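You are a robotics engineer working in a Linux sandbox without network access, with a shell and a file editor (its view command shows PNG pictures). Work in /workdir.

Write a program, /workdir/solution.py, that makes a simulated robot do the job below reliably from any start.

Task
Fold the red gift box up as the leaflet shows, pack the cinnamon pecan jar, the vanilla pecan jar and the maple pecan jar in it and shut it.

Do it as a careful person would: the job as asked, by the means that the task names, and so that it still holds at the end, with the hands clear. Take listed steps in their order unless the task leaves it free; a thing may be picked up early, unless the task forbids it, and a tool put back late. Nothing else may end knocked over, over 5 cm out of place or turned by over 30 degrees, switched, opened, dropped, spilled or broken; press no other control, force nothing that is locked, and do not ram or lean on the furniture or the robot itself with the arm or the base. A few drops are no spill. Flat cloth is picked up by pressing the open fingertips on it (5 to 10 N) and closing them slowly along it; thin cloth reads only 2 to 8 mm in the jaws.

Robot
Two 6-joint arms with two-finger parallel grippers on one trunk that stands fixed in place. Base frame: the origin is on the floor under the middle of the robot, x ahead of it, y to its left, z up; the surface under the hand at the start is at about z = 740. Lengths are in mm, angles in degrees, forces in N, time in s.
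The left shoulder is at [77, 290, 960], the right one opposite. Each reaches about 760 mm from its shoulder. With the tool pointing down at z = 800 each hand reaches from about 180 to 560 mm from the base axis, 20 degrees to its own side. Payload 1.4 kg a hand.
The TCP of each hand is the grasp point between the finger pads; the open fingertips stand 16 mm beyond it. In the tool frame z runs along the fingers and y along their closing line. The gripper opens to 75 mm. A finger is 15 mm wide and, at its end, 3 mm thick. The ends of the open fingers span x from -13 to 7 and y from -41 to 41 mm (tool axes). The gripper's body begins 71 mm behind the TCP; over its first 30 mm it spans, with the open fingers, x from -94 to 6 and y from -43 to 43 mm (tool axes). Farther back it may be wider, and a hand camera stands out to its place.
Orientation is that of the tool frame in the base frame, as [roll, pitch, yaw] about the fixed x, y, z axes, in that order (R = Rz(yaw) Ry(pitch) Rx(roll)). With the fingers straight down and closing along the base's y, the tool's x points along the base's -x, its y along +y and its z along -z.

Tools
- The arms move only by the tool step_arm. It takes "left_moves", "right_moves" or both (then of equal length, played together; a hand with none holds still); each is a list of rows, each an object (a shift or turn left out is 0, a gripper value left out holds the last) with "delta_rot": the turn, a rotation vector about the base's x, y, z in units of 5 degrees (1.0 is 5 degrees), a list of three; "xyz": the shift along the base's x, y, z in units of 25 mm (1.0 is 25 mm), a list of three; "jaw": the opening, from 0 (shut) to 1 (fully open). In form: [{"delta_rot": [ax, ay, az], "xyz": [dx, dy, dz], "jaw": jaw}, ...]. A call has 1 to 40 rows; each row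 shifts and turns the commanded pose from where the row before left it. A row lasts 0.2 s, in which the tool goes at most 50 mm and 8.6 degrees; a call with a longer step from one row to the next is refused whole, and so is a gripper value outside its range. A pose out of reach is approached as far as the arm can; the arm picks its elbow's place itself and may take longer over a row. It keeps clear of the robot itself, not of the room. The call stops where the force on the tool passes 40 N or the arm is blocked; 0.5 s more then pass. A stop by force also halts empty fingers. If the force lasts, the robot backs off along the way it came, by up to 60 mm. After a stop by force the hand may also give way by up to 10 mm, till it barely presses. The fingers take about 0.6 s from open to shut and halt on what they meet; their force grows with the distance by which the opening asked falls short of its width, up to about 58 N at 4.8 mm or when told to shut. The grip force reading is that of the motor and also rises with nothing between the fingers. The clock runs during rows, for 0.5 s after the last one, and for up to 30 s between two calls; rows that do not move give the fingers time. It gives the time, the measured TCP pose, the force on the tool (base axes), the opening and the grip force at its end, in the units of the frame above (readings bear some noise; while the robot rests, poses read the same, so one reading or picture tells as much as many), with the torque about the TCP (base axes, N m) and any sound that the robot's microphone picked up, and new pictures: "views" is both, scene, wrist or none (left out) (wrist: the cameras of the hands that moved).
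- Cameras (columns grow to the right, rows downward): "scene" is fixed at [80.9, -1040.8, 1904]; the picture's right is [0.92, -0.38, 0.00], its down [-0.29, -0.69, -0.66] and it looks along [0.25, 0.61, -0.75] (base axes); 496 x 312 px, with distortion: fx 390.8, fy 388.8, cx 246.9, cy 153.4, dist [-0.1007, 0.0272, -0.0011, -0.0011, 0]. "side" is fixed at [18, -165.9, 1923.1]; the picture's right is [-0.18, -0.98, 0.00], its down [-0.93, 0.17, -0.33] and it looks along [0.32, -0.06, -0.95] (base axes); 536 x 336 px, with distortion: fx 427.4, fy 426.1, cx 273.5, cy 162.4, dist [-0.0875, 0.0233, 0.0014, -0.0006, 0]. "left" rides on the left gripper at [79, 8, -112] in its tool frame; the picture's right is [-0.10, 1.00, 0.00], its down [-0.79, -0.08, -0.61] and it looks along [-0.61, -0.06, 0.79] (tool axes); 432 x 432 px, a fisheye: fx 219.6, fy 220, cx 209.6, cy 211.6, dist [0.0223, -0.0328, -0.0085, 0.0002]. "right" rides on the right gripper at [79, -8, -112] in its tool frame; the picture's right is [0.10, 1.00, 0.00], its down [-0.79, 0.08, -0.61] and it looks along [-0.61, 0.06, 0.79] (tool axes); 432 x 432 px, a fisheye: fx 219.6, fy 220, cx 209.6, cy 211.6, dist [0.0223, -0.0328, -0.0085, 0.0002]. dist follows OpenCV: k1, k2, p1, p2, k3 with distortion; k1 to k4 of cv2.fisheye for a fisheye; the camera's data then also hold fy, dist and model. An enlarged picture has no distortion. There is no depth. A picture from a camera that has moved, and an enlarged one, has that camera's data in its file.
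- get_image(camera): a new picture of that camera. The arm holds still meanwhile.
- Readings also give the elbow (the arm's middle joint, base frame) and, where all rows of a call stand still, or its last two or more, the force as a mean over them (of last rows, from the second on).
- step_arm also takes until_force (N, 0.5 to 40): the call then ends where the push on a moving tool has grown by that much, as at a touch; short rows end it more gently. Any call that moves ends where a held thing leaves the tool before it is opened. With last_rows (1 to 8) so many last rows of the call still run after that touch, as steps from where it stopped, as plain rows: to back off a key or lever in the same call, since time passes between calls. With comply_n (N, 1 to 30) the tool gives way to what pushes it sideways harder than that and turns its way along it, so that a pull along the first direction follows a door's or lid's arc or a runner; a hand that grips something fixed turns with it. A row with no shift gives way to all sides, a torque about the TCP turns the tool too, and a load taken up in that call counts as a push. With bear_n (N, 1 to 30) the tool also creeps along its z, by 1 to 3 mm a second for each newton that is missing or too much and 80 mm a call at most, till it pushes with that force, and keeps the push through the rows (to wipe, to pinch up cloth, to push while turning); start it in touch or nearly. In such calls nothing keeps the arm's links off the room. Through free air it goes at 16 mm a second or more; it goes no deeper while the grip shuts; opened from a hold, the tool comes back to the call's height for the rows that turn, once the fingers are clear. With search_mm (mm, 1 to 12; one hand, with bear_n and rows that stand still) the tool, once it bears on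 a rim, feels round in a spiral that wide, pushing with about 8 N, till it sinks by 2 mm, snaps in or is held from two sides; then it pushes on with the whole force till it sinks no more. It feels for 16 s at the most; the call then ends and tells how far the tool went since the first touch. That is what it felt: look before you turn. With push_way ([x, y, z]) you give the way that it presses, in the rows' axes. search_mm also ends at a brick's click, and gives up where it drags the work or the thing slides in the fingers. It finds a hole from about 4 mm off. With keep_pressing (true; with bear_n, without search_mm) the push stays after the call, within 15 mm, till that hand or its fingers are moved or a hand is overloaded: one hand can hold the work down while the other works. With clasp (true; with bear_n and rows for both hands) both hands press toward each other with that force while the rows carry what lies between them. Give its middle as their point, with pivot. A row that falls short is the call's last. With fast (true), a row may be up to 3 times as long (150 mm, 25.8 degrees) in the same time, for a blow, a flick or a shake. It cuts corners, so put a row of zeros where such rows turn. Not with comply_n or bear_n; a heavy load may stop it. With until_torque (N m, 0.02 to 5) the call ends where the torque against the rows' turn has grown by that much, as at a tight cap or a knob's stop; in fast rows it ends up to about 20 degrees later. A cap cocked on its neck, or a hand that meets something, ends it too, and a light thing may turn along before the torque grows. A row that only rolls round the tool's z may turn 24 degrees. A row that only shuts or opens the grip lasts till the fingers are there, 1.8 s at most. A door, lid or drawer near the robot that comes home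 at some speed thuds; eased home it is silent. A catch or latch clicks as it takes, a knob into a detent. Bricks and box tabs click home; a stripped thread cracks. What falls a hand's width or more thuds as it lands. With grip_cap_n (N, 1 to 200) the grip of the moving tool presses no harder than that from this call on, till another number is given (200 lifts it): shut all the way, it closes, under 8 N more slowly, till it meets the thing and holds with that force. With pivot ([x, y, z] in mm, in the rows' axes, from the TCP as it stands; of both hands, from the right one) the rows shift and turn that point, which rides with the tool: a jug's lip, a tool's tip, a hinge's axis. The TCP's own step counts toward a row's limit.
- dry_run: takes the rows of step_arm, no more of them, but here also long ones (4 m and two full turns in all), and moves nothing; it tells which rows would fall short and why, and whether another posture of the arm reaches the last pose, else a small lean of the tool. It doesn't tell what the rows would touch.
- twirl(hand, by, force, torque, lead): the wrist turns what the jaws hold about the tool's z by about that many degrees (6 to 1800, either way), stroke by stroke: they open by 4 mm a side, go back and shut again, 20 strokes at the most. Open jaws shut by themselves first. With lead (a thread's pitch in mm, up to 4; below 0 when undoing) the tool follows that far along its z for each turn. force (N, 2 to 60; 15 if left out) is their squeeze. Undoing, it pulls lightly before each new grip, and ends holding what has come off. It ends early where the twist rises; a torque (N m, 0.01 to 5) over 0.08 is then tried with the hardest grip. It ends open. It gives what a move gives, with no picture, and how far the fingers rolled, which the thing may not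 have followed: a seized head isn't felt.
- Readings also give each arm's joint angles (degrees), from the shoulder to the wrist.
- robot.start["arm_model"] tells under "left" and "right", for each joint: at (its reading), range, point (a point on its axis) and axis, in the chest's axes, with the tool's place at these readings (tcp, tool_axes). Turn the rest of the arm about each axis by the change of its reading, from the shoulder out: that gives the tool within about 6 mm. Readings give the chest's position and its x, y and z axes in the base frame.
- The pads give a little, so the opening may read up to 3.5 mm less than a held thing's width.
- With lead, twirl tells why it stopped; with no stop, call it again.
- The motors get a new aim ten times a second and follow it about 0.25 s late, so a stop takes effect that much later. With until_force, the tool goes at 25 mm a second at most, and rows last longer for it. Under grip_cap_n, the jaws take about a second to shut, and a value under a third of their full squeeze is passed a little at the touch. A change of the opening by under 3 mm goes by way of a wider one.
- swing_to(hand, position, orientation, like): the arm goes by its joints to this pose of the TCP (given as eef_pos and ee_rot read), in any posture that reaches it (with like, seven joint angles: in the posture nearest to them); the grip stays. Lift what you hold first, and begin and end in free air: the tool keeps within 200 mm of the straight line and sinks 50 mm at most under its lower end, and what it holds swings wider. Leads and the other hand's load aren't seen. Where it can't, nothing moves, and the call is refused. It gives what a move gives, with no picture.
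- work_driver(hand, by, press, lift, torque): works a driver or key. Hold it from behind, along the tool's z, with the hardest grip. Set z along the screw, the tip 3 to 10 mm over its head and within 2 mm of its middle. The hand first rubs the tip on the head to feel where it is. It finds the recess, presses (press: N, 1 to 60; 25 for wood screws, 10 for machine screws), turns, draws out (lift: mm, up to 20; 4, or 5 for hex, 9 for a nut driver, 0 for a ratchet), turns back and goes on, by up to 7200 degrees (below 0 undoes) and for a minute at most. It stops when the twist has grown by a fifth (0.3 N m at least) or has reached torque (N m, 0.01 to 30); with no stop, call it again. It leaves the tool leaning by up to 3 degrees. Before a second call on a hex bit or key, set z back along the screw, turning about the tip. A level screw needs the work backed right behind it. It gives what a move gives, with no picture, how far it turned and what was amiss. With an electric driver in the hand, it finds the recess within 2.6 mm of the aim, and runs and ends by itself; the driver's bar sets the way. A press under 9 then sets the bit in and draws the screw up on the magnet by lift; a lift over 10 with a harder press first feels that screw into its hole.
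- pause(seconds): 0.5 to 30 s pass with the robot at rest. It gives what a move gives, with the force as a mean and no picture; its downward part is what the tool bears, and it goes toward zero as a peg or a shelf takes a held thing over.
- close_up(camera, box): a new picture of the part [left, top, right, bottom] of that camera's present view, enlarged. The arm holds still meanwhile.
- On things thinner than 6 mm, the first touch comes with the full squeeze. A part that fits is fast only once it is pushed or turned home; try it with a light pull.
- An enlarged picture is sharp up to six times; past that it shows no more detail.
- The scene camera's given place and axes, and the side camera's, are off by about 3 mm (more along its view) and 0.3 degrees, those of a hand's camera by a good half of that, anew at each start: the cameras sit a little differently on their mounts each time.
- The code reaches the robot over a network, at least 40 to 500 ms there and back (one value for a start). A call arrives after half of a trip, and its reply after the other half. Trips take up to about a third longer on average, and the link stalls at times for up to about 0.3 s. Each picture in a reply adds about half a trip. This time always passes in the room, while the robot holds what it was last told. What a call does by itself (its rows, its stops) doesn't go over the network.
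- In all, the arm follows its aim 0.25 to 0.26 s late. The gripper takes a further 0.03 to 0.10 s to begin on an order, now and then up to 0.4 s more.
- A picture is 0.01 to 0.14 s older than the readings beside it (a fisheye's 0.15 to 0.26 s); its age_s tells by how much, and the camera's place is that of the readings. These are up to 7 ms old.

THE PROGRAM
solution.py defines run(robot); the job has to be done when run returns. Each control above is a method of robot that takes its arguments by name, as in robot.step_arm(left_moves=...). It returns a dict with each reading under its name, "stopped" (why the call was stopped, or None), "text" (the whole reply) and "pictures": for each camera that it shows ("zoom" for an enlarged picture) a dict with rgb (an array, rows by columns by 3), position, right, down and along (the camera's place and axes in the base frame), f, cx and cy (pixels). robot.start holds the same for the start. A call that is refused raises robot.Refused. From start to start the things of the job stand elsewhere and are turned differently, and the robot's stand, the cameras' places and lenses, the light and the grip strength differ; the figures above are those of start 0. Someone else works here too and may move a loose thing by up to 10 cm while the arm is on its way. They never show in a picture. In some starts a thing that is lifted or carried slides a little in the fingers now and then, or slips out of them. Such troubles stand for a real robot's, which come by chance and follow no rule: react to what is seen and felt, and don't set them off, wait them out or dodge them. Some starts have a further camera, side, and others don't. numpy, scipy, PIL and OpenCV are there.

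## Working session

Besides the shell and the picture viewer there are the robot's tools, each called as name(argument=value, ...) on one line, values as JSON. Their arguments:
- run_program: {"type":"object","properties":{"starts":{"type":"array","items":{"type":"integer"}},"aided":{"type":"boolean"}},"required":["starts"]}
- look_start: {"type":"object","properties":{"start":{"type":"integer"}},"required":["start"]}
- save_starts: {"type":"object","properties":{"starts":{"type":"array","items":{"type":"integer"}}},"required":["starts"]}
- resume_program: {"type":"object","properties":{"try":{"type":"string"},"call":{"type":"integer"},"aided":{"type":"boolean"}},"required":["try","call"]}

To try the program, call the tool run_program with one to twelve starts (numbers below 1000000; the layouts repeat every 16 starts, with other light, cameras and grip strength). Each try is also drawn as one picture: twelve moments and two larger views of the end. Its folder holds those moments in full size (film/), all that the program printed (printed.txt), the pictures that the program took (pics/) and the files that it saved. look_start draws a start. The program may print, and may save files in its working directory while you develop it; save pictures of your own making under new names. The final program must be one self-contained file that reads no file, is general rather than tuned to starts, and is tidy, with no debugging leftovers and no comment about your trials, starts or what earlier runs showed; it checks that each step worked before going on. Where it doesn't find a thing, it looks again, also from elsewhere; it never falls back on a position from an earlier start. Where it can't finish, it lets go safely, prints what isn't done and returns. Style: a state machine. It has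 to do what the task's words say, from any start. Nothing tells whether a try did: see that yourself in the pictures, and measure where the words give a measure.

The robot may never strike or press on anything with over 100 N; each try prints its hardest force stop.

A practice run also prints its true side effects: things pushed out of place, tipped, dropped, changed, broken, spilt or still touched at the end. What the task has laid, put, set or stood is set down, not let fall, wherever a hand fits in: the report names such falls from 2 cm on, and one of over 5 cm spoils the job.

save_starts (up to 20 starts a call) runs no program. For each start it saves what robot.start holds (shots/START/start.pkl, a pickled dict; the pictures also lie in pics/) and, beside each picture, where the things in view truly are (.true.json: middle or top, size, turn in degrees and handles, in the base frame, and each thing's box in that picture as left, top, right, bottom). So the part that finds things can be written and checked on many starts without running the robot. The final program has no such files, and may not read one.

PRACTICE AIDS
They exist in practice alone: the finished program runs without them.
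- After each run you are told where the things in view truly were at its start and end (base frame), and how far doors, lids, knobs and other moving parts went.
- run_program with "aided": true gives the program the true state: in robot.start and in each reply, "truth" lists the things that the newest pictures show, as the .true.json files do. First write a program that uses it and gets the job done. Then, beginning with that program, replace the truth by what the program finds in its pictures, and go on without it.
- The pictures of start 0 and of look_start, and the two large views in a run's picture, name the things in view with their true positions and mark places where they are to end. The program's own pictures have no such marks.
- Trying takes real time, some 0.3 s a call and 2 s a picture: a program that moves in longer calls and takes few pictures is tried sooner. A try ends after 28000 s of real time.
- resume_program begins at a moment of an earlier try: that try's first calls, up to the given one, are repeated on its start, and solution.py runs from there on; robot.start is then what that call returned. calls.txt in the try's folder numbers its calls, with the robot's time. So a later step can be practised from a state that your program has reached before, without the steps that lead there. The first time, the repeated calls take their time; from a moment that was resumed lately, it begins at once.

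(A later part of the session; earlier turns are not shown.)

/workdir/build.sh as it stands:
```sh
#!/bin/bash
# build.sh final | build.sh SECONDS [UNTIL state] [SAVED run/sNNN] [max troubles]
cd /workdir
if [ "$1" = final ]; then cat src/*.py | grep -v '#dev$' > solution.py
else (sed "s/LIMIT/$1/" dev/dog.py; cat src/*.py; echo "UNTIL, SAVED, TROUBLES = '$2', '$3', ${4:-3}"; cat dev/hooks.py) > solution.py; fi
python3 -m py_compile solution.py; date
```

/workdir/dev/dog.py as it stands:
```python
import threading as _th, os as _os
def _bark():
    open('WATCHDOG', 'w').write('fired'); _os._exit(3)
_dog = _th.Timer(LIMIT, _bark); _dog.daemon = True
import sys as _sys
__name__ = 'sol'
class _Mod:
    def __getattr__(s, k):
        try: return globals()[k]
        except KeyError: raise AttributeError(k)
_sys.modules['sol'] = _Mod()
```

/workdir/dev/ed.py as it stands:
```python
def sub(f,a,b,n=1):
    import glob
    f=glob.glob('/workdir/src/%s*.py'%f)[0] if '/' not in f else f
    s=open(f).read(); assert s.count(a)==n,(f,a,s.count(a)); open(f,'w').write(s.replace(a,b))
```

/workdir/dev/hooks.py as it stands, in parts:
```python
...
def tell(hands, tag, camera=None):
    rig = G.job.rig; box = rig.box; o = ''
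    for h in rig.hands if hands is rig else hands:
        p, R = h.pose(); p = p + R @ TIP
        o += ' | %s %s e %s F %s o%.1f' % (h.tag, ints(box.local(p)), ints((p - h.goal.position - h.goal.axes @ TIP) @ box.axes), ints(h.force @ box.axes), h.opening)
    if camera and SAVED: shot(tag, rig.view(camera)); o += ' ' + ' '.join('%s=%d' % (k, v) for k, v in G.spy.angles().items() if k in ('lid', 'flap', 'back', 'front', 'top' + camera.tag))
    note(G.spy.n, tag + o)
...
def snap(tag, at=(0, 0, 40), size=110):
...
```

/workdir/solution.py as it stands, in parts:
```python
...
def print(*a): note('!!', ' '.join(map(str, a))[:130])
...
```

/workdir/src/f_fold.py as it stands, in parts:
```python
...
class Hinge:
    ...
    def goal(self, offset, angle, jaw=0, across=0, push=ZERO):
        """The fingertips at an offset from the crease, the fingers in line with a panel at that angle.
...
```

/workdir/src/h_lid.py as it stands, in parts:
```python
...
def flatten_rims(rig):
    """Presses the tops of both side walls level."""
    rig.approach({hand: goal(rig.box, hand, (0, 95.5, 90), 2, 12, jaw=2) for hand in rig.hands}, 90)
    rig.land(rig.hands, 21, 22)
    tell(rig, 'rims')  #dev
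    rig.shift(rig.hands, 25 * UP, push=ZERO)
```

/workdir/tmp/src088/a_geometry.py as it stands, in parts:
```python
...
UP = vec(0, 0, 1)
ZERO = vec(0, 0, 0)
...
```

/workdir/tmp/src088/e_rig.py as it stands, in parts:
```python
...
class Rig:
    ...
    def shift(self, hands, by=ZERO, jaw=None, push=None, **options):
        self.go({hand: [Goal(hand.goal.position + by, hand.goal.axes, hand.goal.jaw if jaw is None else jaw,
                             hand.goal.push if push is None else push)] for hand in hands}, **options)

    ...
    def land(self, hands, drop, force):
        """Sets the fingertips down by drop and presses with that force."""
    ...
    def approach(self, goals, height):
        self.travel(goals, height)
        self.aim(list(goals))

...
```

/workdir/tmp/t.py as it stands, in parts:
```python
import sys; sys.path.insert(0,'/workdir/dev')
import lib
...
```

```bash
cd /workdir && cp -r src tmp/src092 && grep "^# .* square_up" runs/092_start141/log.txt && cat > /tmp/e1.py <<'E'
import sys; sys.path.insert(0,'/workdir/dev')
from ed import sub
sub('h','''    rig.approach({hand: goal(rig.box, hand, (0, 95.5, 90), 2, 12, jaw=2) for hand in rig.hands}, 90)
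    rig.land(rig.hands, 21, 22)
    tell(rig, 'rims')  #dev
    rig.shift(rig.hands, 25 * UP, push=ZERO)
''','''    for y in (95.5, 98, 100.5):
        rig.approach({hand: goal(rig.box, hand, (0, y, 90), 2, 12, jaw=2) for hand in rig.hands}, 90)
        rig.land(rig.hands, 21, 22)
        snap('rims')  #dev
        rig.shift(rig.hands, 25 * UP, push=ZERO)
''')
E
python3 /tmp/e1.py && n=$(grep "^# .* square_up" runs/092_start141/log.txt | cut -d' ' -f2) && ./build.sh 900 "" 092_start141/s$n 0
```

```text
# 517 square_up t=727 real=760
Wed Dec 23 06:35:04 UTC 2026
```

resume_program(try="092_start141", call=517, aided=true)

```text
start 141: the program ran to its end; ended at 778 s after 58 calls; force stops 0; side effects: none; picture: runs/093_start141/film.png
truly, at the start (base frame, mm): red gift box middle [303.0, -130.0, 741.0], turned -95.0 degrees; cinnamon pecan jar middle [436.0, 292.0, 761.0], turned -159.0 degrees; red gift box inside top [307.0, -131.0, 743.0], turned -95.0 degrees; vanilla pecan jar middle [352.0, 420.0, 761.0], turned 175.0 degrees; maple pecan jar middle [249.0, -429.0, 761.0], turned 3.0 degrees; red gift box left inner wall middle [321.0, 76.0, 741.0], turned to 0.0 degrees (shut 90.0, open 0.0); red gift box left wall top middle [318.0, 41.0, 741.0], turned to 0.0 degrees (shut 90.0, open 0.0); red gift box left front ear middle [226.0, 1.0, 741.0], turned to -0.0 degrees (shut 90.0, open 0.0); red gift box left outer wall middle [315.0, 5.0, 741.0], turned to -0.0 degrees (shut 90.0, open 0.0); large flame ring middle [255.0, 230.0, 749.0], turned -81.0 degrees; red gift box front wall middle [215.0, -123.0, 741.0], turned to 0.0 degrees (shut 90.0, open 0.0); red gift box back wall middle [392.0, -138.0, 741.0], turned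 to -0.0 degrees (shut 90.0, open 0.0); red gift box left back ear middle [401.0, -13.0, 741.0], turned to 0.0 degrees (shut 90.0, open 0.0); red gift box right outer wall middle [292.0, -266.0, 741.0], turned to -0.0 degrees (shut 90.0, open 0.0); red gift box right front ear middle [206.0, -248.0, 741.0], turned to -0.0 degrees (shut 90.0, open 0.0); red gift box right back ear middle [380.0, -262.0, 741.0], turned to 0.0 degrees (shut 90.0, open 0.0)
truly, at the end (base frame, mm): red gift box middle [407.0, 20.0, 741.0], turned -92.0 degrees; red gift box left wall top middle [411.0, 120.0, 807.0], turned to 88.5 degrees (shut 90.0, open 0.0); red gift box right wall top middle [403.0, -80.0, 807.0], turned to 85.3 degrees (shut 90.0, open 0.0); red gift box left lid wing middle [414.0, 111.0, 780.0], turned to 92.5 degrees (shut 90.0, open 0.0); red gift box right lid wing middle [407.0, -71.0, 780.0], turned to 92.3 degrees (shut 90.0, open 0.0); red gift box left outer wall middle [411.0, 124.0, 774.0], turned to 89.6 degrees (shut 90.0, open 0.0); red gift box left inner wall middle [411.0, 116.0, 775.0], turned to 90.9 degrees (shut 90.0, open 0.0); red gift box right outer wall middle [403.0, -83.0, 774.0], turned to 89.6 degrees (shut 90.0, open 0.0); red gift box right inner wall middle [403.0, -76.0, 775.0], turned to 94.0 degrees (shut 90.0, open 0.0); red gift box left back ear middle [443.0, 119.0, 773.0], turned to 89.5 degrees (shut 90.0, open 0.0); red gift box right back ear middle [435.0, -81.0, 773.0], turned to 89.5 degrees (shut 90.0, open 0.0); red gift box lid middle [410.0, 20.0, 804.0], turned to 93.4 degrees (shut 90.0, open 0.0); red gift box front wall middle [351.0, 22.0, 774.0], turned to 91.2 degrees (shut 90.0, open 0.0); red gift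 box tuck flap middle [354.0, 22.0, 773.0], turned to 86.0 degrees (shut 90.0, open 0.0); red gift box back wall middle [464.0, 18.0, 774.0], turned to 88.9 degrees (shut 90.0, open 0.0); large flame ring middle [255.0, 230.0, 749.0], turned -81.0 degrees
truly, parts that move: red gift box left inner wall turns from 90 (shut) to 0 (open) degrees: 0 at the start, -0.1 to 124.6 on the way, 90.9 at the end; red gift box left wall top turns from 90 (shut) to 0 (open) degrees: 0 at the start, -2.1 to 89.5 on the way, 88.5 at the end; red gift box left front ear turns from 90 (shut) to 0 (open) degrees: -0 at the start, -78.8 to 160.2 on the way, 89.5 at the end; red gift box left outer wall turns from 90 (shut) to 0 (open) degrees: -0 at the start, -1.2 to 90.5 on the way, 89.6 at the end; red gift box front wall turns from 90 (shut) to 0 (open) degrees: 0 at the start, 0 to 161.9 on the way, 91.2 at the end; red gift box back wall turns from 90 (shut) to 0 (open) degrees: -0 at the start, -0.3 to 89.4 on the way, 88.9 at the end; red gift box left back ear turns from 90 (shut) to 0 (open) degrees: 0 at the start, 0 to 172 on the way, 89.5 at the end; red gift box right outer wall turns from 90 (shut) to 0 (open) degrees: -0 at the start, -0.6 to 90.5 on the way, 89.6 at the end
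```

```bash
cd /workdir && cat runs/093_start141/log.txt | sed 's/ [bf]e[LR]=[0-9]*//g; s/ outer[LR]=90//g; s/ wing[LR]=[0-9]*//g' | cut -c1-200; ls runs/093_start141/*rims_L*; python3 - <<'E'
import cv2,glob,numpy as np
fs=sorted(glob.glob('/workdir/runs/093_start141/*rims_L*'))+sorted(glob.glob('/workdir/runs/093_start141/*rims_R*'))
t=[cv2.resize(cv2.imread(f)[130:250,140:280],None,fx=3,fy=3,interpolation=cv2.INTER_CUBIC) for f in fs]
cv2.imwrite('/workdir/tmp/a.png',np.vstack([np.hstack(t[:3]),np.hstack(t[3:])]))
E
```

```text
# 518 square_up t=729 real=0
  521 aim  err 0,5,0 L149/0.97(-1,4,2) topR=86/80
  524 gap closed | L -31,26,60 e 3,0,1 F -4,0,12 o52.7
  528 aim  err -3,6,0 L153/0.99(-2,-3,-1) R187/0.92(-3,3,-1) 
  540 rims | L -1,97,68 e -1,1,-2 F -1,0,21 o1.8 | R -1,-96,68 e -1,0,-2 F 1,1,22 o1.9
     true 407,20,-2,0 back=89 flap=86 front=91 innerL=91 innerR=94 lid=93 topL=90 topR=86
  544 aim  err -3,6,0 L172/0.99(0,-3,-1) R171/0.92(0,0,-1) 
  554 rims | L -1,99,68 e -1,1,-2 F -3,0,20 o2.2 | R -1,-99,67 e -1,-1,0 F 1,1,23 o2.2
     true 407,20,-2,0 back=89 flap=86 front=91 innerL=91 innerR=94 lid=93 topL=88 topR=85
  558 aim  err -3,6,0 L153/0.99(0,2,1) R156/0.92(0,-1,0) 
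  567 rims | L -1,101,68 e -1,0,-2 F -1,1,22 o2.2 | R 0,-101,68 e 0,0,-1 F -1,-1,20 o1.8
     true 407,20,-2,0 back=89 flap=86 front=91 innerL=91 innerR=94 lid=93 topL=88 topR=86
  571 look 406,26,-2 err -1,6,0 L267/0.92(-1,-2,-1) R287/0.97(0,2,-2) lid=87/93 flap=91/86
  575 end | L -14,148,281 e 4,-2,-4 F 1,-1,-1 o74.6 | R -2,-151,284 e 6,0,-1 F 3,1,1 o74.9
     true 407,20,-2,0 back=89 flap=86 front=91 innerL=91 innerR=94 lid=93 topL=88 topR=85
# 575 shut_lid t=776 real=55
# END done t=776 real=55 cpu=2
runs/093_start141/0539_rims_L.jpg
runs/093_start141/0553_rims_L.jpg
runs/093_start141/0566_rims_L.jpg
```

View /workdir/tmp/a.png

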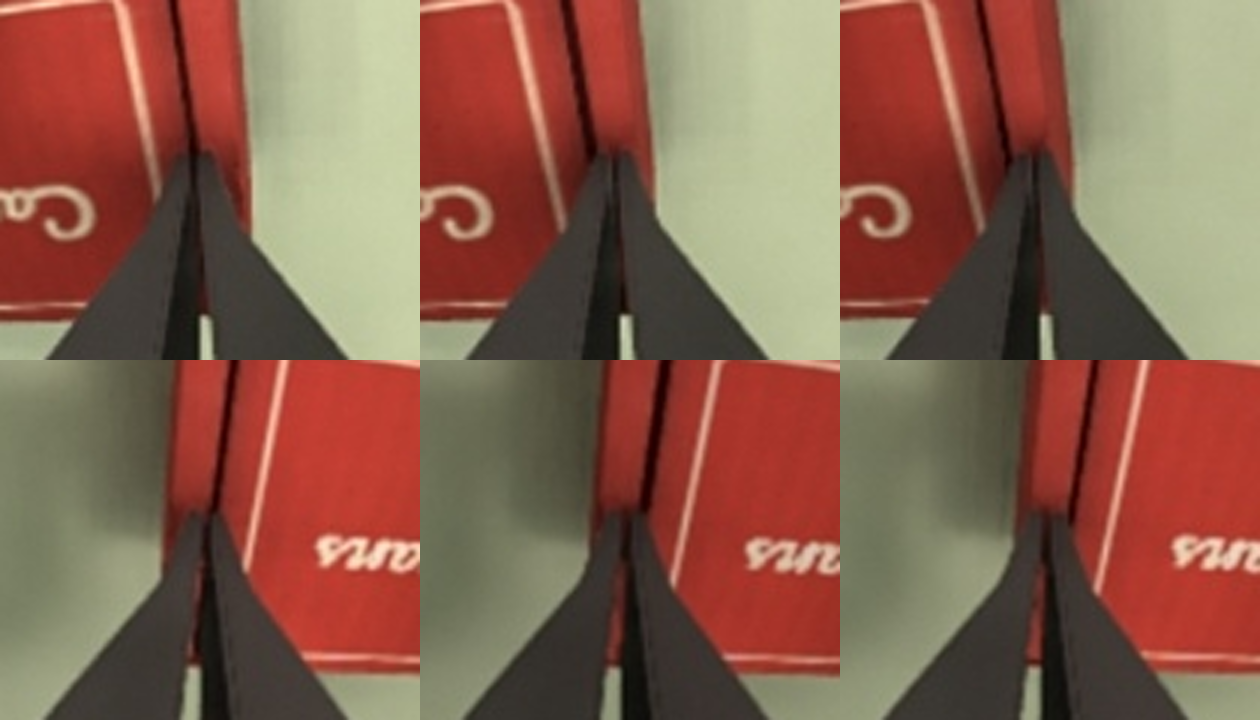

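```bash
cd /workdir && cp tmp/src092/h_lid.py src/ && cat > /tmp/e1.py <<'E'
import sys; sys.path.insert(0,'/workdir/dev')
from ed import sub
sub('h','(0, 95.5, 90)','(0, 97.5, 90)')
sub('i','tucked and slope < 7:','tucked and slope < 9:')
E
python3 /tmp/e1.py && ./build.sh final && rm -rf tmp/src094 && cp -r src tmp/src094 && cp solution.py tmp/solution_094.py; awk 'length>120{print FNR": "length}' solution.py; grep -n "#dev\|tell(\|note(\|snap(\|probe(\|shot(\|G\.spy" solution.py; grep -n "#" solution.py | cut -c1-130; python3 - <<'E'
import ast,builtins,symtable
src=open('/workdir/solution.py').read()
g={}; exec(compile(src,'s','exec'),g)
def walk(t):
    for s in t.get_symbols():
        if s.is_global() and s.is_referenced() and s.get_name() not in g and not hasattr(builtins,s.get_name()): print('undefined',s.get_name())
    for c in t.get_children(): walk(c)
walk(symtable.symtable(src,'s','exec')); print('names ok')
E
```

```text
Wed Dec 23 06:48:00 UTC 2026
18:# ---------------------------------------------------------------- geometry
115:# ---------------------------------------------------------------- the box
117:# Blank coordinates: the origin is the middle of the base, x runs toward the lid, y to the left.
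273:# ---------------------------------------------------------------- seeing the box
479:# ---------------------------------------------------------------- seeing the jars and the table
608:# ---------------------------------------------------------------- moving the hands
920:# ---------------------------------------------------------------- folding
1272:# ---------------------------------------------------------------- handling the jars
1417:# ---------------------------------------------------------------- the lid
1571:# ---------------------------------------------------------------- the state machine
1575:    # state: (what is not done if it fails, how often it may run, the creases that it moves)
undefined angle
undefined x
undefined y
names ok
```

run_program(starts=[156,157,158,159,160,161,162,163,164,165,166,167])

```text
start 156: the program ran to its end; ended at 785 s after 561 calls; force stops 1, the hardest at 43 N; side effects: none; picture: runs/094_start156/film.png
truly, at the start (base frame, mm): red gift box middle [346.0, 105.0, 741.0], turned 142.0 degrees; cinnamon pecan jar middle [531.0, 373.0, 761.0], turned 173.0 degrees; red gift box inside top [343.0, 102.0, 743.0], turned 142.0 degrees; vanilla pecan jar middle [393.0, 444.0, 761.0], turned -38.0 degrees; maple pecan jar middle [206.0, -441.0, 761.0], turned -162.0 degrees; red gift box back wall middle [290.0, 35.0, 741.0], turned to -0.0 degrees (shut 90.0, open 0.0); red gift box lid middle [236.0, -33.0, 741.0], turned to -0.0 degrees (shut 90.0, open 0.0); red gift box left lid wing middle [327.0, -105.0, 741.0], turned to 0.0 degrees (shut 90.0, open 0.0); red gift box left back ear middle [389.0, -41.0, 741.0], turned to 0.0 degrees (shut 90.0, open 0.0); red gift box tuck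 flap middle [184.0, -99.0, 741.0], turned to -0.0 degrees (shut 90.0, open 0.0); red gift box right lid wing middle [145.0, 39.0, 741.0], turned to 0.0 degrees (shut 90.0, open 0.0); red gift box right back ear middle [193.0, 114.0, 741.0], turned to 0.0 degrees (shut 90.0, open 0.0); red gift box left outer wall middle [452.0, 21.0, 741.0], turned to -0.0 degrees (shut 90.0, open 0.0); red gift box right outer wall middle [239.0, 189.0, 741.0], turned to -0.0 degrees (shut 90.0, open 0.0); small flame ring middle [290.0, 793.0, 749.0], turned -90.0 degrees; red gift box left wall top middle [480.0, -2.0, 741.0], turned to 0.0 degrees (shut 90.0, open 0.0)
truly, at the end (base frame, mm): red gift box middle [413.0, 24.0, 741.0], turned -92.0 degrees; cinnamon pecan jar middle [407.0, -35.0, 764.0], turned 91.0 degrees; red gift box inside top [417.0, 24.0, 743.0], turned -92.0 degrees; vanilla pecan jar middle [409.0, 18.0, 764.0], turned -131.0 degrees; maple pecan jar middle [407.0, 77.0, 764.0], turned -75.0 degrees; red gift box left wall top middle [417.0, 124.0, 807.0], turned to 81.8 degrees (shut 90.0, open 0.0); red gift box right wall top middle [409.0, -76.0, 807.0], turned to 89.2 degrees (shut 90.0, open 0.0); red gift box left lid wing middle [421.0, 116.0, 780.0], turned to 91.5 degrees (shut 90.0, open 0.0); red gift box right lid wing middle [414.0, -67.0, 780.0], turned to 91.4 degrees (shut 90.0, open 0.0); red gift box left outer wall middle [417.0, 128.0, 774.0], turned to 89.6 degrees (shut 90.0, open 0.0); red gift box left inner wall middle [417.0, 121.0, 775.0], turned to 97.5 degrees (shut 90.0, open 0.0); red gift box right outer wall middle [409.0, -79.0, 774.0], turned to 89.6 degrees (shut 90.0, open 0.0); red gift box left front ear middle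 [386.0, 126.0, 772.0], turned to 89.5 degrees (shut 90.0, open 0.0); red gift box right inner wall middle [409.0, -72.0, 775.0], turned to 90.1 degrees (shut 90.0, open 0.0); red gift box right back ear middle [441.0, -77.0, 773.0], turned to 89.5 degrees (shut 90.0, open 0.0); red gift box right front ear middle [378.0, -74.0, 772.0], turned to 89.5 degrees (shut 90.0, open 0.0)
truly, parts that move: red gift box back wall turns from 90 (shut) to 0 (open) degrees: -0 at the start, -0.4 to 90.1 on the way, 88.3 at the end; red gift box lid turns from 90 (shut) to 0 (open) degrees: -0 at the start, -21.5 to 97.4 on the way, 94.1 at the end; red gift box left lid wing turns from 90 (shut) to 0 (open) degrees: 0 at the start, 0 to 172 on the way, 91.5 at the end; red gift box left back ear turns from 90 (shut) to 0 (open) degrees: 0 at the start, 0 to 172 on the way, 90 at the end; red gift box tuck flap turns from 90 (shut) to 0 (open) degrees: -0 at the start, -0.7 to 111.1 on the way, 85.3 at the end; red gift box right lid wing turns from 90 (shut) to 0 (open) degrees: 0 at the start, -0.5 to 172 on the way, 91.4 at the end; red gift box right back ear turns from 90 (shut) to 0 (open) degrees: 0 at the start, 0 to 172 on the way, 89.5 at the end; red gift box left outer wall turns from 90 (shut) to 0 (open) degrees: -0 at the start, -1.1 to 90.5 on the way, 89.6 at the end
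Done: the box is folded, packed and shut.

start 157: the program ran to its end; ended at 840 s after 554 calls; force stops 2, the hardest at 46 N; side effects: none; picture: runs/094_start157/film.png
truly, at the start (base frame, mm): red gift box middle [303.0, -130.0, 741.0], turned -95.0 degrees; cinnamon pecan jar middle [436.0, 292.0, 761.0], turned -159.0 degrees; red gift box inside top [307.0, -131.0, 743.0], turned -95.0 degrees; vanilla pecan jar middle [352.0, 420.0, 761.0], turned 175.0 degrees; maple pecan jar middle [249.0, -429.0, 761.0], turned 3.0 degrees; red gift box left inner wall middle [321.0, 76.0, 741.0], turned to 0.0 degrees (shut 90.0, open 0.0); red gift box left wall top middle [318.0, 41.0, 741.0], turned to 0.0 degrees (shut 90.0, open 0.0); red gift box left outer wall middle [315.0, 5.0, 741.0], turned to -0.0 degrees (shut 90.0, open 0.0); red gift box left front ear middle [226.0, 1.0, 741.0], turned to -0.0 degrees (shut 90.0, open 0.0); red gift box left back ear middle [401.0, -13.0, 741.0], turned to 0.0 degrees (shut 90.0, open 0.0); large flame ring middle [255.0, 230.0, 749.0], turned -81.0 degrees; red gift box front wall middle [215.0, -123.0, 741.0], turned to 0.0 degrees (shut 90.0, open 0.0); red gift box right outer wall middle [292.0, -266.0, 741.0], turned to -0.0 degrees (shut 90.0, open 0.0); red gift box right front ear middle [206.0, -248.0, 741.0], turned to -0.0 degrees (shut 90.0, open 0.0); red gift box back wall middle [392.0, -138.0, 741.0], turned to -0.0 degrees (shut 90.0, open 0.0); red gift box right wall top middle [289.0, -302.0, 741.0], turned to 0.0 degrees (shut 90.0, open 0.0)
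truly, at the end (base frame, mm): red gift box middle [404.0, 21.0, 741.0], turned -91.0 degrees; cinnamon pecan jar middle [395.0, -38.0, 764.0], turned 127.0 degrees; red gift box inside top [408.0, 21.0, 743.0], turned -91.0 degrees; vanilla pecan jar middle [395.0, 15.0, 764.0], turned 86.0 degrees; maple pecan jar middle [398.0, 73.0, 764.0], turned 63.0 degrees; red gift box right wall top middle [402.0, -79.0, 807.0], turned to 79.6 degrees (shut 90.0, open 0.0); red gift box left wall top middle [406.0, 121.0, 807.0], turned to 86.8 degrees (shut 90.0, open 0.0); red gift box right lid wing middle [406.0, -70.0, 780.0], turned to 92.2 degrees (shut 90.0, open 0.0); red gift box left lid wing middle [409.0, 112.0, 780.0], turned to 91.6 degrees (shut 90.0, open 0.0); red gift box right outer wall middle [402.0, -82.0, 774.0], turned to 89.7 degrees (shut 90.0, open 0.0); red gift box right inner wall middle [402.0, -75.0, 776.0], turned to 99.7 degrees (shut 90.0, open 0.0); red gift box left outer wall middle [406.0, 125.0, 774.0], turned to 89.6 degrees (shut 90.0, open 0.0); red gift box left inner wall middle [406.0, 117.0, 775.0], turned to 92.5 degrees (shut 90.0, open 0.0); red gift box right front ear middle [372.0, -78.0, 772.0], turned to 89.5 degrees (shut 90.0, open 0.0); red gift box left front ear middle [375.0, 122.0, 772.0], turned to 89.5 degrees (shut 90.0, open 0.0); red gift box left back ear middle [438.0, 121.0, 773.0], turned to 89.5 degrees (shut 90.0, open 0.0)
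truly, parts that move: red gift box left inner wall turns from 90 (shut) to 0 (open) degrees: 0 at the start, 0 to 124.4 on the way, 92.5 at the end; red gift box left wall top turns from 90 (shut) to 0 (open) degrees: 0 at the start, -1.6 to 90 on the way, 86.8 at the end; red gift box left outer wall turns from 90 (shut) to 0 (open) degrees: -0 at the start, -0.1 to 90.5 on the way, 89.6 at the end; red gift box left front ear turns from 90 (shut) to 0 (open) degrees: -0 at the start, -74.8 to 157.2 on the way, 89.5 at the end; red gift box left back ear turns from 90 (shut) to 0 (open) degrees: 0 at the start, 0 to 172 on the way, 89.5 at the end; red gift box front wall turns from 90 (shut) to 0 (open) degrees: 0 at the start, 0 to 160.6 on the way, 91.2 at the end; red gift box right outer wall turns from 90 (shut) to 0 (open) degrees: -0 at the start, -0.2 to 90.5 on the way, 89.7 at the end; red gift box right front ear turns from 90 (shut) to 0 (open) degrees: -0 at the start, -74.8 to 160.2 on the way, 89.5 at the end
raising the front wall: stopped in row 24 (left hand): the force on the tool passed its limit at 40 N (the readings are from after the stop); the commanded pose is now the measured one
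Done: the box is folded, packed and shut.

start 158: the program ran to its end; ended at 719 s after 492 calls; force stops 0; side effects: none; picture: runs/094_start158/film.png
truly, at the start (base frame, mm): red gift box middle [405.0, -18.0, 741.0], turned -81.0 degrees; cinnamon pecan jar middle [598.0, 378.0, 761.0], turned -164.0 degrees; red gift box inside top [409.0, -17.0, 743.0], turned -81.0 degrees; vanilla pecan jar middle [579.0, 244.0, 761.0], turned 0.0 degrees; maple pecan jar middle [348.0, -345.0, 761.0], turned -3.0 degrees; red gift box right front ear middle [337.0, -154.0, 741.0], turned to -0.0 degrees (shut 90.0, open 0.0); red gift box front wall middle [318.0, -31.0, 741.0], turned to 0.0 degrees (shut 90.0, open 0.0); red gift box right outer wall middle [426.0, -152.0, 741.0], turned to -0.0 degrees (shut 90.0, open 0.0); red gift box right wall top middle [431.0, -188.0, 741.0], turned to 0.0 degrees (shut 90.0, open 0.0); red gift box right inner wall middle [436.0, -222.0, 741.0], turned to 0.0 degrees (shut 90.0, open 0.0); red gift box right back ear middle [511.0, -128.0, 741.0], turned to 0.0 degrees (shut 90.0, open 0.0); red gift box back wall middle [494.0, -4.0, 741.0], turned to -0.0 degrees (shut 90.0, open 0.0); red gift box left front ear middle [300.0, 93.0, 741.0], turned to -0.0 degrees (shut 90.0, open 0.0); large flame ring middle [405.0, 330.0, 749.0], turned -81.0 degrees; red gift box left outer wall middle [385.0, 117.0, 741.0], turned to -0.0 degrees (shut 90.0, open 0.0); red gift box right lid wing middle [597.0, -106.0, 741.0], turned to 0.0 degrees (shut 90.0, open 0.0)
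truly, at the end (base frame, mm): red gift box middle [409.0, 28.0, 741.0], turned -90.0 degrees; cinnamon pecan jar middle [403.0, -26.0, 764.0], turned 116.0 degrees; red gift box inside top [413.0, 28.0, 743.0], turned -90.0 degrees; vanilla pecan jar middle [397.0, 23.0, 764.0], turned -60.0 degrees; maple pecan jar middle [399.0, 85.0, 764.0], turned 76.0 degrees; red gift box right wall top middle [409.0, -73.0, 807.0], turned to 82.5 degrees (shut 90.0, open 0.0); red gift box left wall top middle [410.0, 128.0, 807.0], turned to 82.9 degrees (shut 90.0, open 0.0); red gift box right lid wing middle [413.0, -63.0, 780.0], turned to 92.9 degrees (shut 90.0, open 0.0); red gift box left lid wing middle [413.0, 119.0, 780.0], turned to 92.5 degrees (shut 90.0, open 0.0); red gift box right outer wall middle [409.0, -76.0, 774.0], turned to 89.6 degrees (shut 90.0, open 0.0); red gift box right inner wall middle [409.0, -69.0, 775.0], turned to 96.8 degrees (shut 90.0, open 0.0); red gift box left outer wall middle [410.0, 131.0, 774.0], turned to 89.6 degrees (shut 90.0, open 0.0); red gift box left inner wall middle [410.0, 124.0, 775.0], turned to 96.4 degrees (shut 90.0, open 0.0); red gift box left front ear middle [379.0, 128.0, 772.0], turned to 89.5 degrees (shut 90.0, open 0.0); red gift box right back ear middle [441.0, -73.0, 773.0], turned to 89.5 degrees (shut 90.0, open 0.0); red gift box left back ear middle [442.0, 128.0, 773.0], turned to 89.5 degrees (shut 90.0, open 0.0)
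truly, parts that move: red gift box right front ear turns from 90 (shut) to 0 (open) degrees: -0 at the start, -78.5 to 158.5 on the way, 89.5 at the end; red gift box front wall turns from 90 (shut) to 0 (open) degrees: 0 at the start, 0 to 161.5 on the way, 91.2 at the end; red gift box right outer wall turns from 90 (shut) to 0 (open) degrees: -0 at the start, -0.1 to 90.5 on the way, 89.6 at the end; red gift box right wall top turns from 90 (shut) to 0 (open) degrees: 0 at the start, -1.4 to 87.2 on the way, 82.5 at the end; red gift box right inner wall turns from 90 (shut) to 0 (open) degrees: 0 at the start, -0.1 to 124.1 on the way, 96.8 at the end; red gift box right back ear turns from 90 (shut) to 0 (open) degrees: 0 at the start, 0 to 170 on the way, 89.5 at the end; red gift box back wall turns from 90 (shut) to 0 (open) degrees: -0 at the start, -0.4 to 90.6 on the way, 89.1 at the end; red gift box left front ear turns from 90 (shut) to 0 (open) degrees: -0 at the start, -78.5 to 160.1 on the way, 89.5 at the end
Done: the box is folded, packed and shut.

start 159: the program ran to its end; ended at 748 s after 552 calls; force stops 0; side effects: none; picture: runs/094_start159/film.png
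truly, at the start (base frame, mm): red gift box middle [446.0, -84.0, 741.0], turned -87.0 degrees; cinnamon pecan jar middle [386.0, 225.0, 761.0], turned -117.0 degrees; red gift box inside top [450.0, -84.0, 743.0], turned -87.0 degrees; vanilla pecan jar middle [539.0, 175.0, 761.0], turned 154.0 degrees; maple pecan jar middle [299.0, -465.0, 761.0], turned -154.0 degrees; red gift box right front ear middle [365.0, -214.0, 741.0], turned to -0.0 degrees (shut 90.0, open 0.0); red gift box front wall middle [357.0, -89.0, 741.0], turned to 0.0 degrees (shut 90.0, open 0.0); red gift box right outer wall middle [453.0, -220.0, 741.0], turned to -0.0 degrees (shut 90.0, open 0.0); red gift box right wall top middle [455.0, -256.0, 741.0], turned to 0.0 degrees (shut 90.0, open 0.0); red gift box right inner wall middle [457.0, -291.0, 741.0], turned to 0.0 degrees (shut 90.0, open 0.0); red gift box right back ear middle [540.0, -204.0, 741.0], turned to 0.0 degrees (shut 90.0, open 0.0); red gift box back wall middle [535.0, -79.0, 741.0], turned to -0.0 degrees (shut 90.0, open 0.0); red gift box left front ear middle [351.0, 36.0, 741.0], turned to -0.0 degrees (shut 90.0, open 0.0); large flame ring middle [305.0, 230.0, 749.0], turned -81.0 degrees; red gift box left outer wall middle [438.0, 52.0, 741.0], turned to -0.0 degrees (shut 90.0, open 0.0); ramekin middle [445.0, -470.0, 763.0], turned -86.0 degrees
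truly, at the end (base frame, mm): red gift box middle [407.0, 24.0, 741.0], turned -93.0 degrees; cinnamon pecan jar middle [403.0, -32.0, 764.0], turned 167.0 degrees; red gift box inside top [411.0, 24.0, 743.0], turned -93.0 degrees; vanilla pecan jar middle [403.0, 23.0, 764.0], turned 66.0 degrees; maple pecan jar middle [408.0, 77.0, 764.0], turned -77.0 degrees; red gift box left wall top middle [413.0, 125.0, 807.0], turned to 88.6 degrees (shut 90.0, open 0.0); red gift box right wall top middle [401.0, -76.0, 807.0], turned to 83.9 degrees (shut 90.0, open 0.0); red gift box left lid wing middle [418.0, 116.0, 780.0], turned to 90.8 degrees (shut 90.0, open 0.0); red gift box right lid wing middle [407.0, -67.0, 780.0], turned to 91.5 degrees (shut 90.0, open 0.0); red gift box left outer wall middle [413.0, 128.0, 774.0], turned to 89.6 degrees (shut 90.0, open 0.0); red gift box left inner wall middle [412.0, 121.0, 775.0], turned to 90.8 degrees (shut 90.0, open 0.0); red gift box right outer wall middle [401.0, -79.0, 774.0], turned to 89.6 degrees (shut 90.0, open 0.0); red gift box right inner wall middle [402.0, -72.0, 775.0], turned to 95.4 degrees (shut 90.0, open 0.0); red gift box left front ear middle [382.0, 126.0, 772.0], turned to 89.5 degrees (shut 90.0, open 0.0); red gift box right front ear middle [371.0, -74.0, 772.0], turned to 89.5 degrees (shut 90.0, open 0.0); red gift box left back ear middle [445.0, 123.0, 774.0], turned to 89.5 degrees (shut 90.0, open 0.0)
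truly, parts that move: red gift box right front ear turns from 90 (shut) to 0 (open) degrees: -0 at the start, -78.9 to 158 on the way, 89.5 at the end; red gift box front wall turns from 90 (shut) to 0 (open) degrees: 0 at the start, 0 to 162 on the way, 91.2 at the end; red gift box right outer wall turns from 90 (shut) to 0 (open) degrees: -0 at the start, -0.2 to 90.4 on the way, 89.6 at the end; red gift box right wall top turns from 90 (shut) to 0 (open) degrees: 0 at the start, -0.3 to 84.8 on the way, 83.9 at the end; red gift box right inner wall turns from 90 (shut) to 0 (open) degrees: 0 at the start, -0.1 to 122.5 on the way, 95.4 at the end; red gift box right back ear turns from 90 (shut) to 0 (open) degrees: 0 at the start, 0 to 172 on the way, 89.5 at the end; red gift box back wall turns from 90 (shut) to 0 (open) degrees: -0 at the start, -0.4 to 91 on the way, 87.3 at the end; red gift box left front ear turns from 90 (shut) to 0 (open) degrees: -0 at the start, -78.9 to 158.7 on the way, 89.5 at the end
packing the jars: the vanilla jar stands elsewhere
Done: the box is folded, packed and shut.

start 160: the program ran to its end; ended at 1072 s after 597 calls; force stops 0; side effects: none; picture: runs/094_start160/film.png
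truly, at the start (base frame, mm): red gift box middle [343.0, -43.0, 741.0], turned -79.0 degrees; cinnamon pecan jar middle [578.0, 121.0, 761.0], turned -10.0 degrees; red gift box inside top [347.0, -42.0, 743.0], turned -79.0 degrees; vanilla pecan jar middle [331.0, 439.0, 761.0], turned -167.0 degrees; maple pecan jar middle [287.0, -488.0, 761.0], turned -29.0 degrees; red gift box right outer wall middle [369.0, -176.0, 741.0], turned to -0.0 degrees (shut 90.0, open 0.0); red gift box right wall top middle [376.0, -212.0, 741.0], turned to 0.0 degrees (shut 90.0, open 0.0); red gift box right front ear middle [281.0, -182.0, 741.0], turned to -0.0 degrees (shut 90.0, open 0.0); red gift box right inner wall middle [382.0, -246.0, 741.0], turned to 0.0 degrees (shut 90.0, open 0.0); red gift box right back ear middle [453.0, -149.0, 741.0], turned to 0.0 degrees (shut 90.0, open 0.0); red gift box front wall middle [256.0, -60.0, 741.0], turned to 0.0 degrees (shut 90.0, open 0.0); red gift box back wall middle [431.0, -26.0, 741.0], turned to -0.0 degrees (shut 90.0, open 0.0); red gift box right lid wing middle [539.0, -124.0, 741.0], turned to 0.0 degrees (shut 90.0, open 0.0); large flame ring middle [255.0, 280.0, 749.0], turned -81.0 degrees; red gift box lid middle [517.0, -10.0, 741.0], turned to -0.0 degrees (shut 90.0, open 0.0); ramekin middle [395.0, -420.0, 763.0], turned -86.0 degrees
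truly, at the end (base frame, mm): red gift box middle [403.0, 29.0, 741.0], turned -90.0 degrees; cinnamon pecan jar middle [397.0, -27.0, 764.0], turned -61.0 degrees; red gift box inside top [407.0, 29.0, 743.0], turned -90.0 degrees; vanilla pecan jar middle [396.0, 23.0, 764.0], turned 114.0 degrees; maple pecan jar middle [399.0, 81.0, 764.0], turned 61.0 degrees; red gift box right wall top middle [402.0, -71.0, 807.0], turned to 84.5 degrees (shut 90.0, open 0.0); red gift box left wall top middle [404.0, 130.0, 807.0], turned to 81.1 degrees (shut 90.0, open 0.0); red gift box right lid wing middle [405.0, -61.0, 780.0], turned to 93.2 degrees (shut 90.0, open 0.0); red gift box left lid wing middle [406.0, 120.0, 780.0], turned to 93.2 degrees (shut 90.0, open 0.0); red gift box right outer wall middle [402.0, -74.0, 774.0], turned to 89.6 degrees (shut 90.0, open 0.0); red gift box right inner wall middle [402.0, -67.0, 775.0], turned to 94.9 degrees (shut 90.0, open 0.0); red gift box left outer wall middle [404.0, 133.0, 774.0], turned to 89.6 degrees (shut 90.0, open 0.0); red gift box left inner wall middle [404.0, 126.0, 776.0], turned to 98.2 degrees (shut 90.0, open 0.0); red gift box right front ear middle [371.0, -71.0, 773.0], turned to 89.5 degrees (shut 90.0, open 0.0); red gift box left front ear middle [373.0, 130.0, 773.0], turned to 89.5 degrees (shut 90.0, open 0.0); red gift box right back ear middle [434.0, -71.0, 773.0], turned to 89.5 degrees (shut 90.0, open 0.0)
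truly, parts that move: red gift box right outer wall turns from 90 (shut) to 0 (open) degrees: -0 at the start, -0.5 to 90.4 on the way, 89.6 at the end; red gift box right wall top turns from 90 (shut) to 0 (open) degrees: 0 at the start, -2 to 85.9 on the way, 84.5 at the end; red gift box right front ear turns from 90 (shut) to 0 (open) degrees: -0 at the start, -77.9 to 160 on the way, 89.5 at the end; red gift box right inner wall turns from 90 (shut) to 0 (open) degrees: 0 at the start, -0.1 to 121.3 on the way, 94.9 at the end; red gift box right back ear turns from 90 (shut) to 0 (open) degrees: 0 at the start, 0 to 172 on the way, 89.5 at the end; red gift box front wall turns from 90 (shut) to 0 (open) degrees: 0 at the start, 0 to 161.3 on the way, 90.2 at the end; red gift box back wall turns from 90 (shut) to 0 (open) degrees: -0 at the start, -0.5 to 90.5 on the way, 90.2 at the end; red gift box right lid wing turns from 90 (shut) to 0 (open) degrees: 0 at the start, 0 to 171.8 on the way, 93.2 at the end
packing the jars: the jar is not in the fingers
Done: the box is folded, packed and shut.

start 161: the program ran to its end; ended at 931 s after 563 calls; force stops 0; side effects: none; picture: runs/094_start161/film.png
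truly, at the start (base frame, mm): red gift box middle [404.0, -176.0, 741.0], turned -65.0 degrees; cinnamon pecan jar middle [677.0, 51.0, 761.0], turned -100.0 degrees; red gift box inside top [408.0, -174.0, 743.0], turned -65.0 degrees; vanilla pecan jar middle [485.0, 178.0, 761.0], turned 94.0 degrees; maple pecan jar middle [304.0, -457.0, 761.0], turned 18.0 degrees; red gift box right front ear middle [378.0, -327.0, 741.0], turned to -0.0 degrees (shut 90.0, open 0.0); red gift box front wall middle [324.0, -214.0, 741.0], turned to 0.0 degrees (shut 90.0, open 0.0); red gift box right outer wall middle [462.0, -299.0, 741.0], turned to -0.0 degrees (shut 90.0, open 0.0); large flame ring middle [305.0, 230.0, 749.0], turned -81.0 degrees; red gift box right wall top middle [478.0, -331.0, 741.0], turned to 0.0 degrees (shut 90.0, open 0.0); red gift box right inner wall middle [493.0, -363.0, 741.0], turned to 0.0 degrees (shut 90.0, open 0.0); red gift box left front ear middle [271.0, -101.0, 741.0], turned to -0.0 degrees (shut 90.0, open 0.0); ramekin middle [445.0, -470.0, 763.0], turned -86.0 degrees; red gift box right back ear middle [537.0, -251.0, 741.0], turned to 0.0 degrees (shut 90.0, open 0.0); red gift box back wall middle [485.0, -138.0, 741.0], turned to -0.0 degrees (shut 90.0, open 0.0); red gift box left outer wall middle [346.0, -53.0, 741.0], turned to -0.0 degrees (shut 90.0, open 0.0)
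truly, at the end (base frame, mm): red gift box middle [412.0, 17.0, 741.0], turned -93.0 degrees; cinnamon pecan jar middle [407.0, -38.0, 764.0], turned -162.0 degrees; red gift box inside top [416.0, 16.0, 743.0], turned -93.0 degrees; vanilla pecan jar middle [409.0, 11.0, 764.0], turned 42.0 degrees; maple pecan jar middle [410.0, 72.0, 764.0], turned 95.0 degrees; red gift box left wall top middle [417.0, 117.0, 807.0], turned to 79.3 degrees (shut 90.0, open 0.0); red gift box right wall top middle [407.0, -84.0, 807.0], turned to 81.7 degrees (shut 90.0, open 0.0); red gift box left lid wing middle [427.0, 107.0, 780.0], turned to 92.6 degrees (shut 90.0, open 0.0); red gift box right lid wing middle [417.0, -75.0, 780.0], turned to 93.2 degrees (shut 90.0, open 0.0); red gift box left inner wall middle [417.0, 113.0, 776.0], turned to 100.0 degrees (shut 90.0, open 0.0); red gift box left outer wall middle [417.0, 120.0, 774.0], turned to 89.7 degrees (shut 90.0, open 0.0); red gift box right outer wall middle [407.0, -87.0, 774.0], turned to 89.6 degrees (shut 90.0, open 0.0); red gift box left front ear middle [387.0, 118.0, 772.0], turned to 89.5 degrees (shut 90.0, open 0.0); red gift box right inner wall middle [407.0, -80.0, 776.0], turned to 97.6 degrees (shut 90.0, open 0.0); red gift box right back ear middle [442.0, -85.0, 775.0], turned to 89.5 degrees (shut 90.0, open 0.0); red gift box left back ear middle [452.0, 115.0, 775.0], turned to 89.5 degrees (shut 90.0, open 0.0)
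truly, parts that move: red gift box right front ear turns from 90 (shut) to 0 (open) degrees: -0 at the start, -75.3 to 151.2 on the way, 89.5 at the end; red gift box front wall turns from 90 (shut) to 0 (open) degrees: 0 at the start, 0 to 160.5 on the way, 91.2 at the end; red gift box right outer wall turns from 90 (shut) to 0 (open) degrees: -0 at the start, -1 to 90.5 on the way, 89.6 at the end; red gift box right wall top turns from 90 (shut) to 0 (open) degrees: 0 at the start, -2.1 to 82.7 on the way, 81.7 at the end; red gift box right inner wall turns from 90 (shut) to 0 (open) degrees: 0 at the start, -0.1 to 123.5 on the way, 97.6 at the end; red gift box left front ear turns from 90 (shut) to 0 (open) degrees: -0 at the start, -75.3 to 163.5 on the way, 89.5 at the end; red gift box right back ear turns from 90 (shut) to 0 (open) degrees: 0 at the start, 0 to 171.1 on the way, 89.5 at the end; red gift box back wall turns from 90 (shut) to 0 (open) degrees: -0 at the start, -0.4 to 86.3 on the way, 83.5 at the end
Done: the box is folded, packed and shut.

start 162: the program ran to its end; ended at 782 s after 515 calls; force stops 0; side effects: none; picture: runs/094_start162/film.png
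truly, at the start (base frame, mm): red gift box middle [456.0, -58.0, 741.0], turned -68.0 degrees; cinnamon pecan jar middle [566.0, 189.0, 761.0], turned -119.0 degrees; red gift box inside top [459.0, -57.0, 743.0], turned -68.0 degrees; vanilla pecan jar middle [601.0, 280.0, 761.0], turned 19.0 degrees; maple pecan jar middle [438.0, -367.0, 761.0], turned -153.0 degrees; red gift box front wall middle [373.0, -91.0, 741.0], turned to 0.0 degrees (shut 90.0, open 0.0); red gift box right front ear middle [420.0, -207.0, 741.0], turned to -0.0 degrees (shut 90.0, open 0.0); red gift box left front ear middle [328.0, 26.0, 741.0], turned to -0.0 degrees (shut 90.0, open 0.0); large flame ring middle [405.0, 330.0, 749.0], turned -81.0 degrees; red gift box right outer wall middle [506.0, -185.0, 741.0], turned to -0.0 degrees (shut 90.0, open 0.0); red gift box left outer wall middle [406.0, 68.0, 741.0], turned to -0.0 degrees (shut 90.0, open 0.0); red gift box right wall top middle [519.0, -218.0, 741.0], turned to 0.0 degrees (shut 90.0, open 0.0); red gift box left wall top middle [392.0, 102.0, 741.0], turned to 0.0 degrees (shut 90.0, open 0.0); red gift box back wall middle [539.0, -26.0, 741.0], turned to -0.0 degrees (shut 90.0, open 0.0); red gift box right inner wall middle [532.0, -251.0, 741.0], turned to 0.0 degrees (shut 90.0, open 0.0); red gift box left inner wall middle [380.0, 134.0, 741.0], turned to 0.0 degrees (shut 90.0, open 0.0)
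truly, at the end (base frame, mm): red gift box middle [411.0, 29.0, 741.0], turned -92.0 degrees; cinnamon pecan jar middle [407.0, -23.0, 764.0], turned 176.0 degrees; red gift box inside top [415.0, 29.0, 743.0], turned -92.0 degrees; vanilla pecan jar middle [410.0, 26.0, 764.0], turned -54.0 degrees; maple pecan jar middle [415.0, 88.0, 764.0], turned -76.0 degrees; red gift box left wall top middle [414.0, 129.0, 807.0], turned to 77.0 degrees (shut 90.0, open 0.0); red gift box right wall top middle [407.0, -71.0, 807.0], turned to 85.3 degrees (shut 90.0, open 0.0); red gift box left lid wing middle [418.0, 120.0, 780.0], turned to 93.1 degrees (shut 90.0, open 0.0); red gift box right lid wing middle [411.0, -62.0, 780.0], turned to 92.4 degrees (shut 90.0, open 0.0); red gift box left inner wall middle [414.0, 126.0, 776.0], turned to 102.2 degrees (shut 90.0, open 0.0); red gift box left outer wall middle [414.0, 133.0, 774.0], turned to 89.7 degrees (shut 90.0, open 0.0); red gift box right outer wall middle [407.0, -74.0, 774.0], turned to 89.6 degrees (shut 90.0, open 0.0); red gift box right inner wall middle [407.0, -67.0, 775.0], turned to 94.1 degrees (shut 90.0, open 0.0); red gift box left front ear middle [384.0, 130.0, 772.0], turned to 89.5 degrees (shut 90.0, open 0.0); red gift box right back ear middle [439.0, -72.0, 773.0], turned to 89.5 degrees (shut 90.0, open 0.0); red gift box left back ear middle [446.0, 128.0, 773.0], turned to 89.5 degrees (shut 90.0, open 0.0)
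truly, parts that move: red gift box front wall turns from 90 (shut) to 0 (open) degrees: 0 at the start, 0 to 161 on the way, 91.2 at the end; red gift box right front ear turns from 90 (shut) to 0 (open) degrees: -0 at the start, -76.8 to 159 on the way, 89.5 at the end; red gift box left front ear turns from 90 (shut) to 0 (open) degrees: -0 at the start, -76.8 to 159.4 on the way, 89.5 at the end; red gift box right outer wall turns from 90 (shut) to 0 (open) degrees: -0 at the start, -0.5 to 90.5 on the way, 89.6 at the end; red gift box left outer wall turns from 90 (shut) to 0 (open) degrees: -0 at the start, -0.4 to 90.4 on the way, 89.7 at the end; red gift box right wall top turns from 90 (shut) to 0 (open) degrees: 0 at the start, -1.2 to 87.9 on the way, 85.3 at the end; red gift box left wall top turns from 90 (shut) to 0 (open) degrees: 0 at the start, -1.4 to 80.3 on the way, 77 at the end; red gift box back wall turns from 90 (shut) to 0 (open) degrees: -0 at the start, -0.4 to 90.9 on the way, 88.9 at the end
Done: the box is folded, packed and shut.

start 163: the program ran to its end; ended at 760 s after 567 calls; force stops 0; side effects: none; picture: runs/094_start163/film.png
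truly, at the start (base frame, mm): red gift box middle [339.0, -178.0, 742.0], turned -119.0 degrees; cinnamon pecan jar middle [541.0, 272.0, 761.0], turned 154.0 degrees; red gift box inside top [343.0, -180.0, 743.0], turned -119.0 degrees; vanilla pecan jar middle [431.0, 204.0, 761.0], turned 5.0 degrees; maple pecan jar middle [469.0, -355.0, 764.0], turned 96.0 degrees; red gift box back wall middle [417.0, -221.0, 741.0], turned to -0.0 degrees (shut 90.0, open 0.0); red gift box front wall middle [261.0, -136.0, 742.0], turned to -0.0 degrees (shut 90.0, open 0.0); red gift box left front ear middle [322.0, -27.0, 742.0], turned to -0.0 degrees (shut 90.0, open 0.0); large flame ring middle [305.0, 230.0, 749.0], turned -81.0 degrees; red gift box right outer wall middle [274.0, -298.0, 741.0], turned to 0.0 degrees (shut 90.0, open 0.0); red gift box left outer wall middle [404.0, -59.0, 742.0], turned to -0.0 degrees (shut 90.0, open 0.0); red gift box right back ear middle [356.0, -330.0, 741.0], turned to 0.0 degrees (shut 90.0, open 0.0); red gift box left inner wall middle [438.0, 3.0, 742.0], turned to -0.0 degrees (shut 90.0, open 0.0); red gift box left back ear middle [476.0, -111.0, 742.0], turned to 0.0 degrees (shut 90.0, open 0.0); red gift box left wall top middle [421.0, -28.0, 742.0], turned to -0.0 degrees (shut 90.0, open 0.0); red gift box right front ear middle [202.0, -246.0, 741.0], turned to 0.0 degrees (shut 90.0, open 0.0)
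truly, at the end (base frame, mm): red gift box middle [413.0, 20.0, 741.0], turned -92.0 degrees; cinnamon pecan jar middle [406.0, -33.0, 764.0], turned 82.0 degrees; red gift box inside top [417.0, 19.0, 743.0], turned -92.0 degrees; maple pecan jar middle [411.0, 77.0, 764.0], turned 164.0 degrees; red gift box right wall top middle [410.0, -81.0, 806.0], turned to 91.2 degrees (shut 90.0, open 0.0); red gift box left wall top middle [415.0, 120.0, 807.0], turned to 84.7 degrees (shut 90.0, open 0.0); red gift box right lid wing middle [414.0, -71.0, 780.0], turned to 93.2 degrees (shut 90.0, open 0.0); red gift box left lid wing middle [419.0, 111.0, 780.0], turned to 91.9 degrees (shut 90.0, open 0.0); red gift box right outer wall middle [410.0, -84.0, 774.0], turned to 89.6 degrees (shut 90.0, open 0.0); red gift box left outer wall middle [415.0, 123.0, 774.0], turned to 89.6 degrees (shut 90.0, open 0.0); red gift box left inner wall middle [415.0, 116.0, 775.0], turned to 94.7 degrees (shut 90.0, open 0.0); red gift box right inner wall middle [410.0, -77.0, 774.0], turned to 88.1 degrees (shut 90.0, open 0.0); red gift box left front ear middle [385.0, 120.0, 772.0], turned to 89.5 degrees (shut 90.0, open 0.0); red gift box right front ear middle [379.0, -80.0, 772.0], turned to 89.5 degrees (shut 90.0, open 0.0); red gift box left back ear middle [447.0, 119.0, 773.0], turned to 89.5 degrees (shut 90.0, open 0.0); red gift box lid middle [415.0, 19.0, 804.0], turned to 93.4 degrees (shut 90.0, open 0.0)
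truly, parts that move: red gift box back wall turns from 90 (shut) to 0 (open) degrees: -0 at the start, -0.4 to 91 on the way, 89 at the end; red gift box front wall turns from 90 (shut) to 0 (open) degrees: -0 at the start, -0 to 161.9 on the way, 91.2 at the end; red gift box left front ear turns from 90 (shut) to 0 (open) degrees: -0 at the start, -78.9 to 158.9 on the way, 89.5 at the end; red gift box right outer wall turns from 90 (shut) to 0 (open) degrees: 0 at the start, -0.2 to 90.4 on the way, 89.6 at the end; red gift box left outer wall turns from 90 (shut) to 0 (open) degrees: -0 at the start, -0.2 to 90.5 on the way, 89.6 at the end; red gift box right back ear turns from 90 (shut) to 0 (open) degrees: 0 at the start, 0 to 172 on the way, 89.5 at the end; red gift box left inner wall turns from 90 (shut) to 0 (open) degrees: -0 at the start, -0 to 124.8 on the way, 94.7 at the end; red gift box left back ear turns from 90 (shut) to 0 (open) degrees: 0 at the start, 0 to 172 on the way, 89.5 at the end
Done: the box is folded, packed and shut.

start 164: the program ran to its end; ended at 752 s after 536 calls; force stops 0; side effects: none; picture: runs/094_start164/film.png
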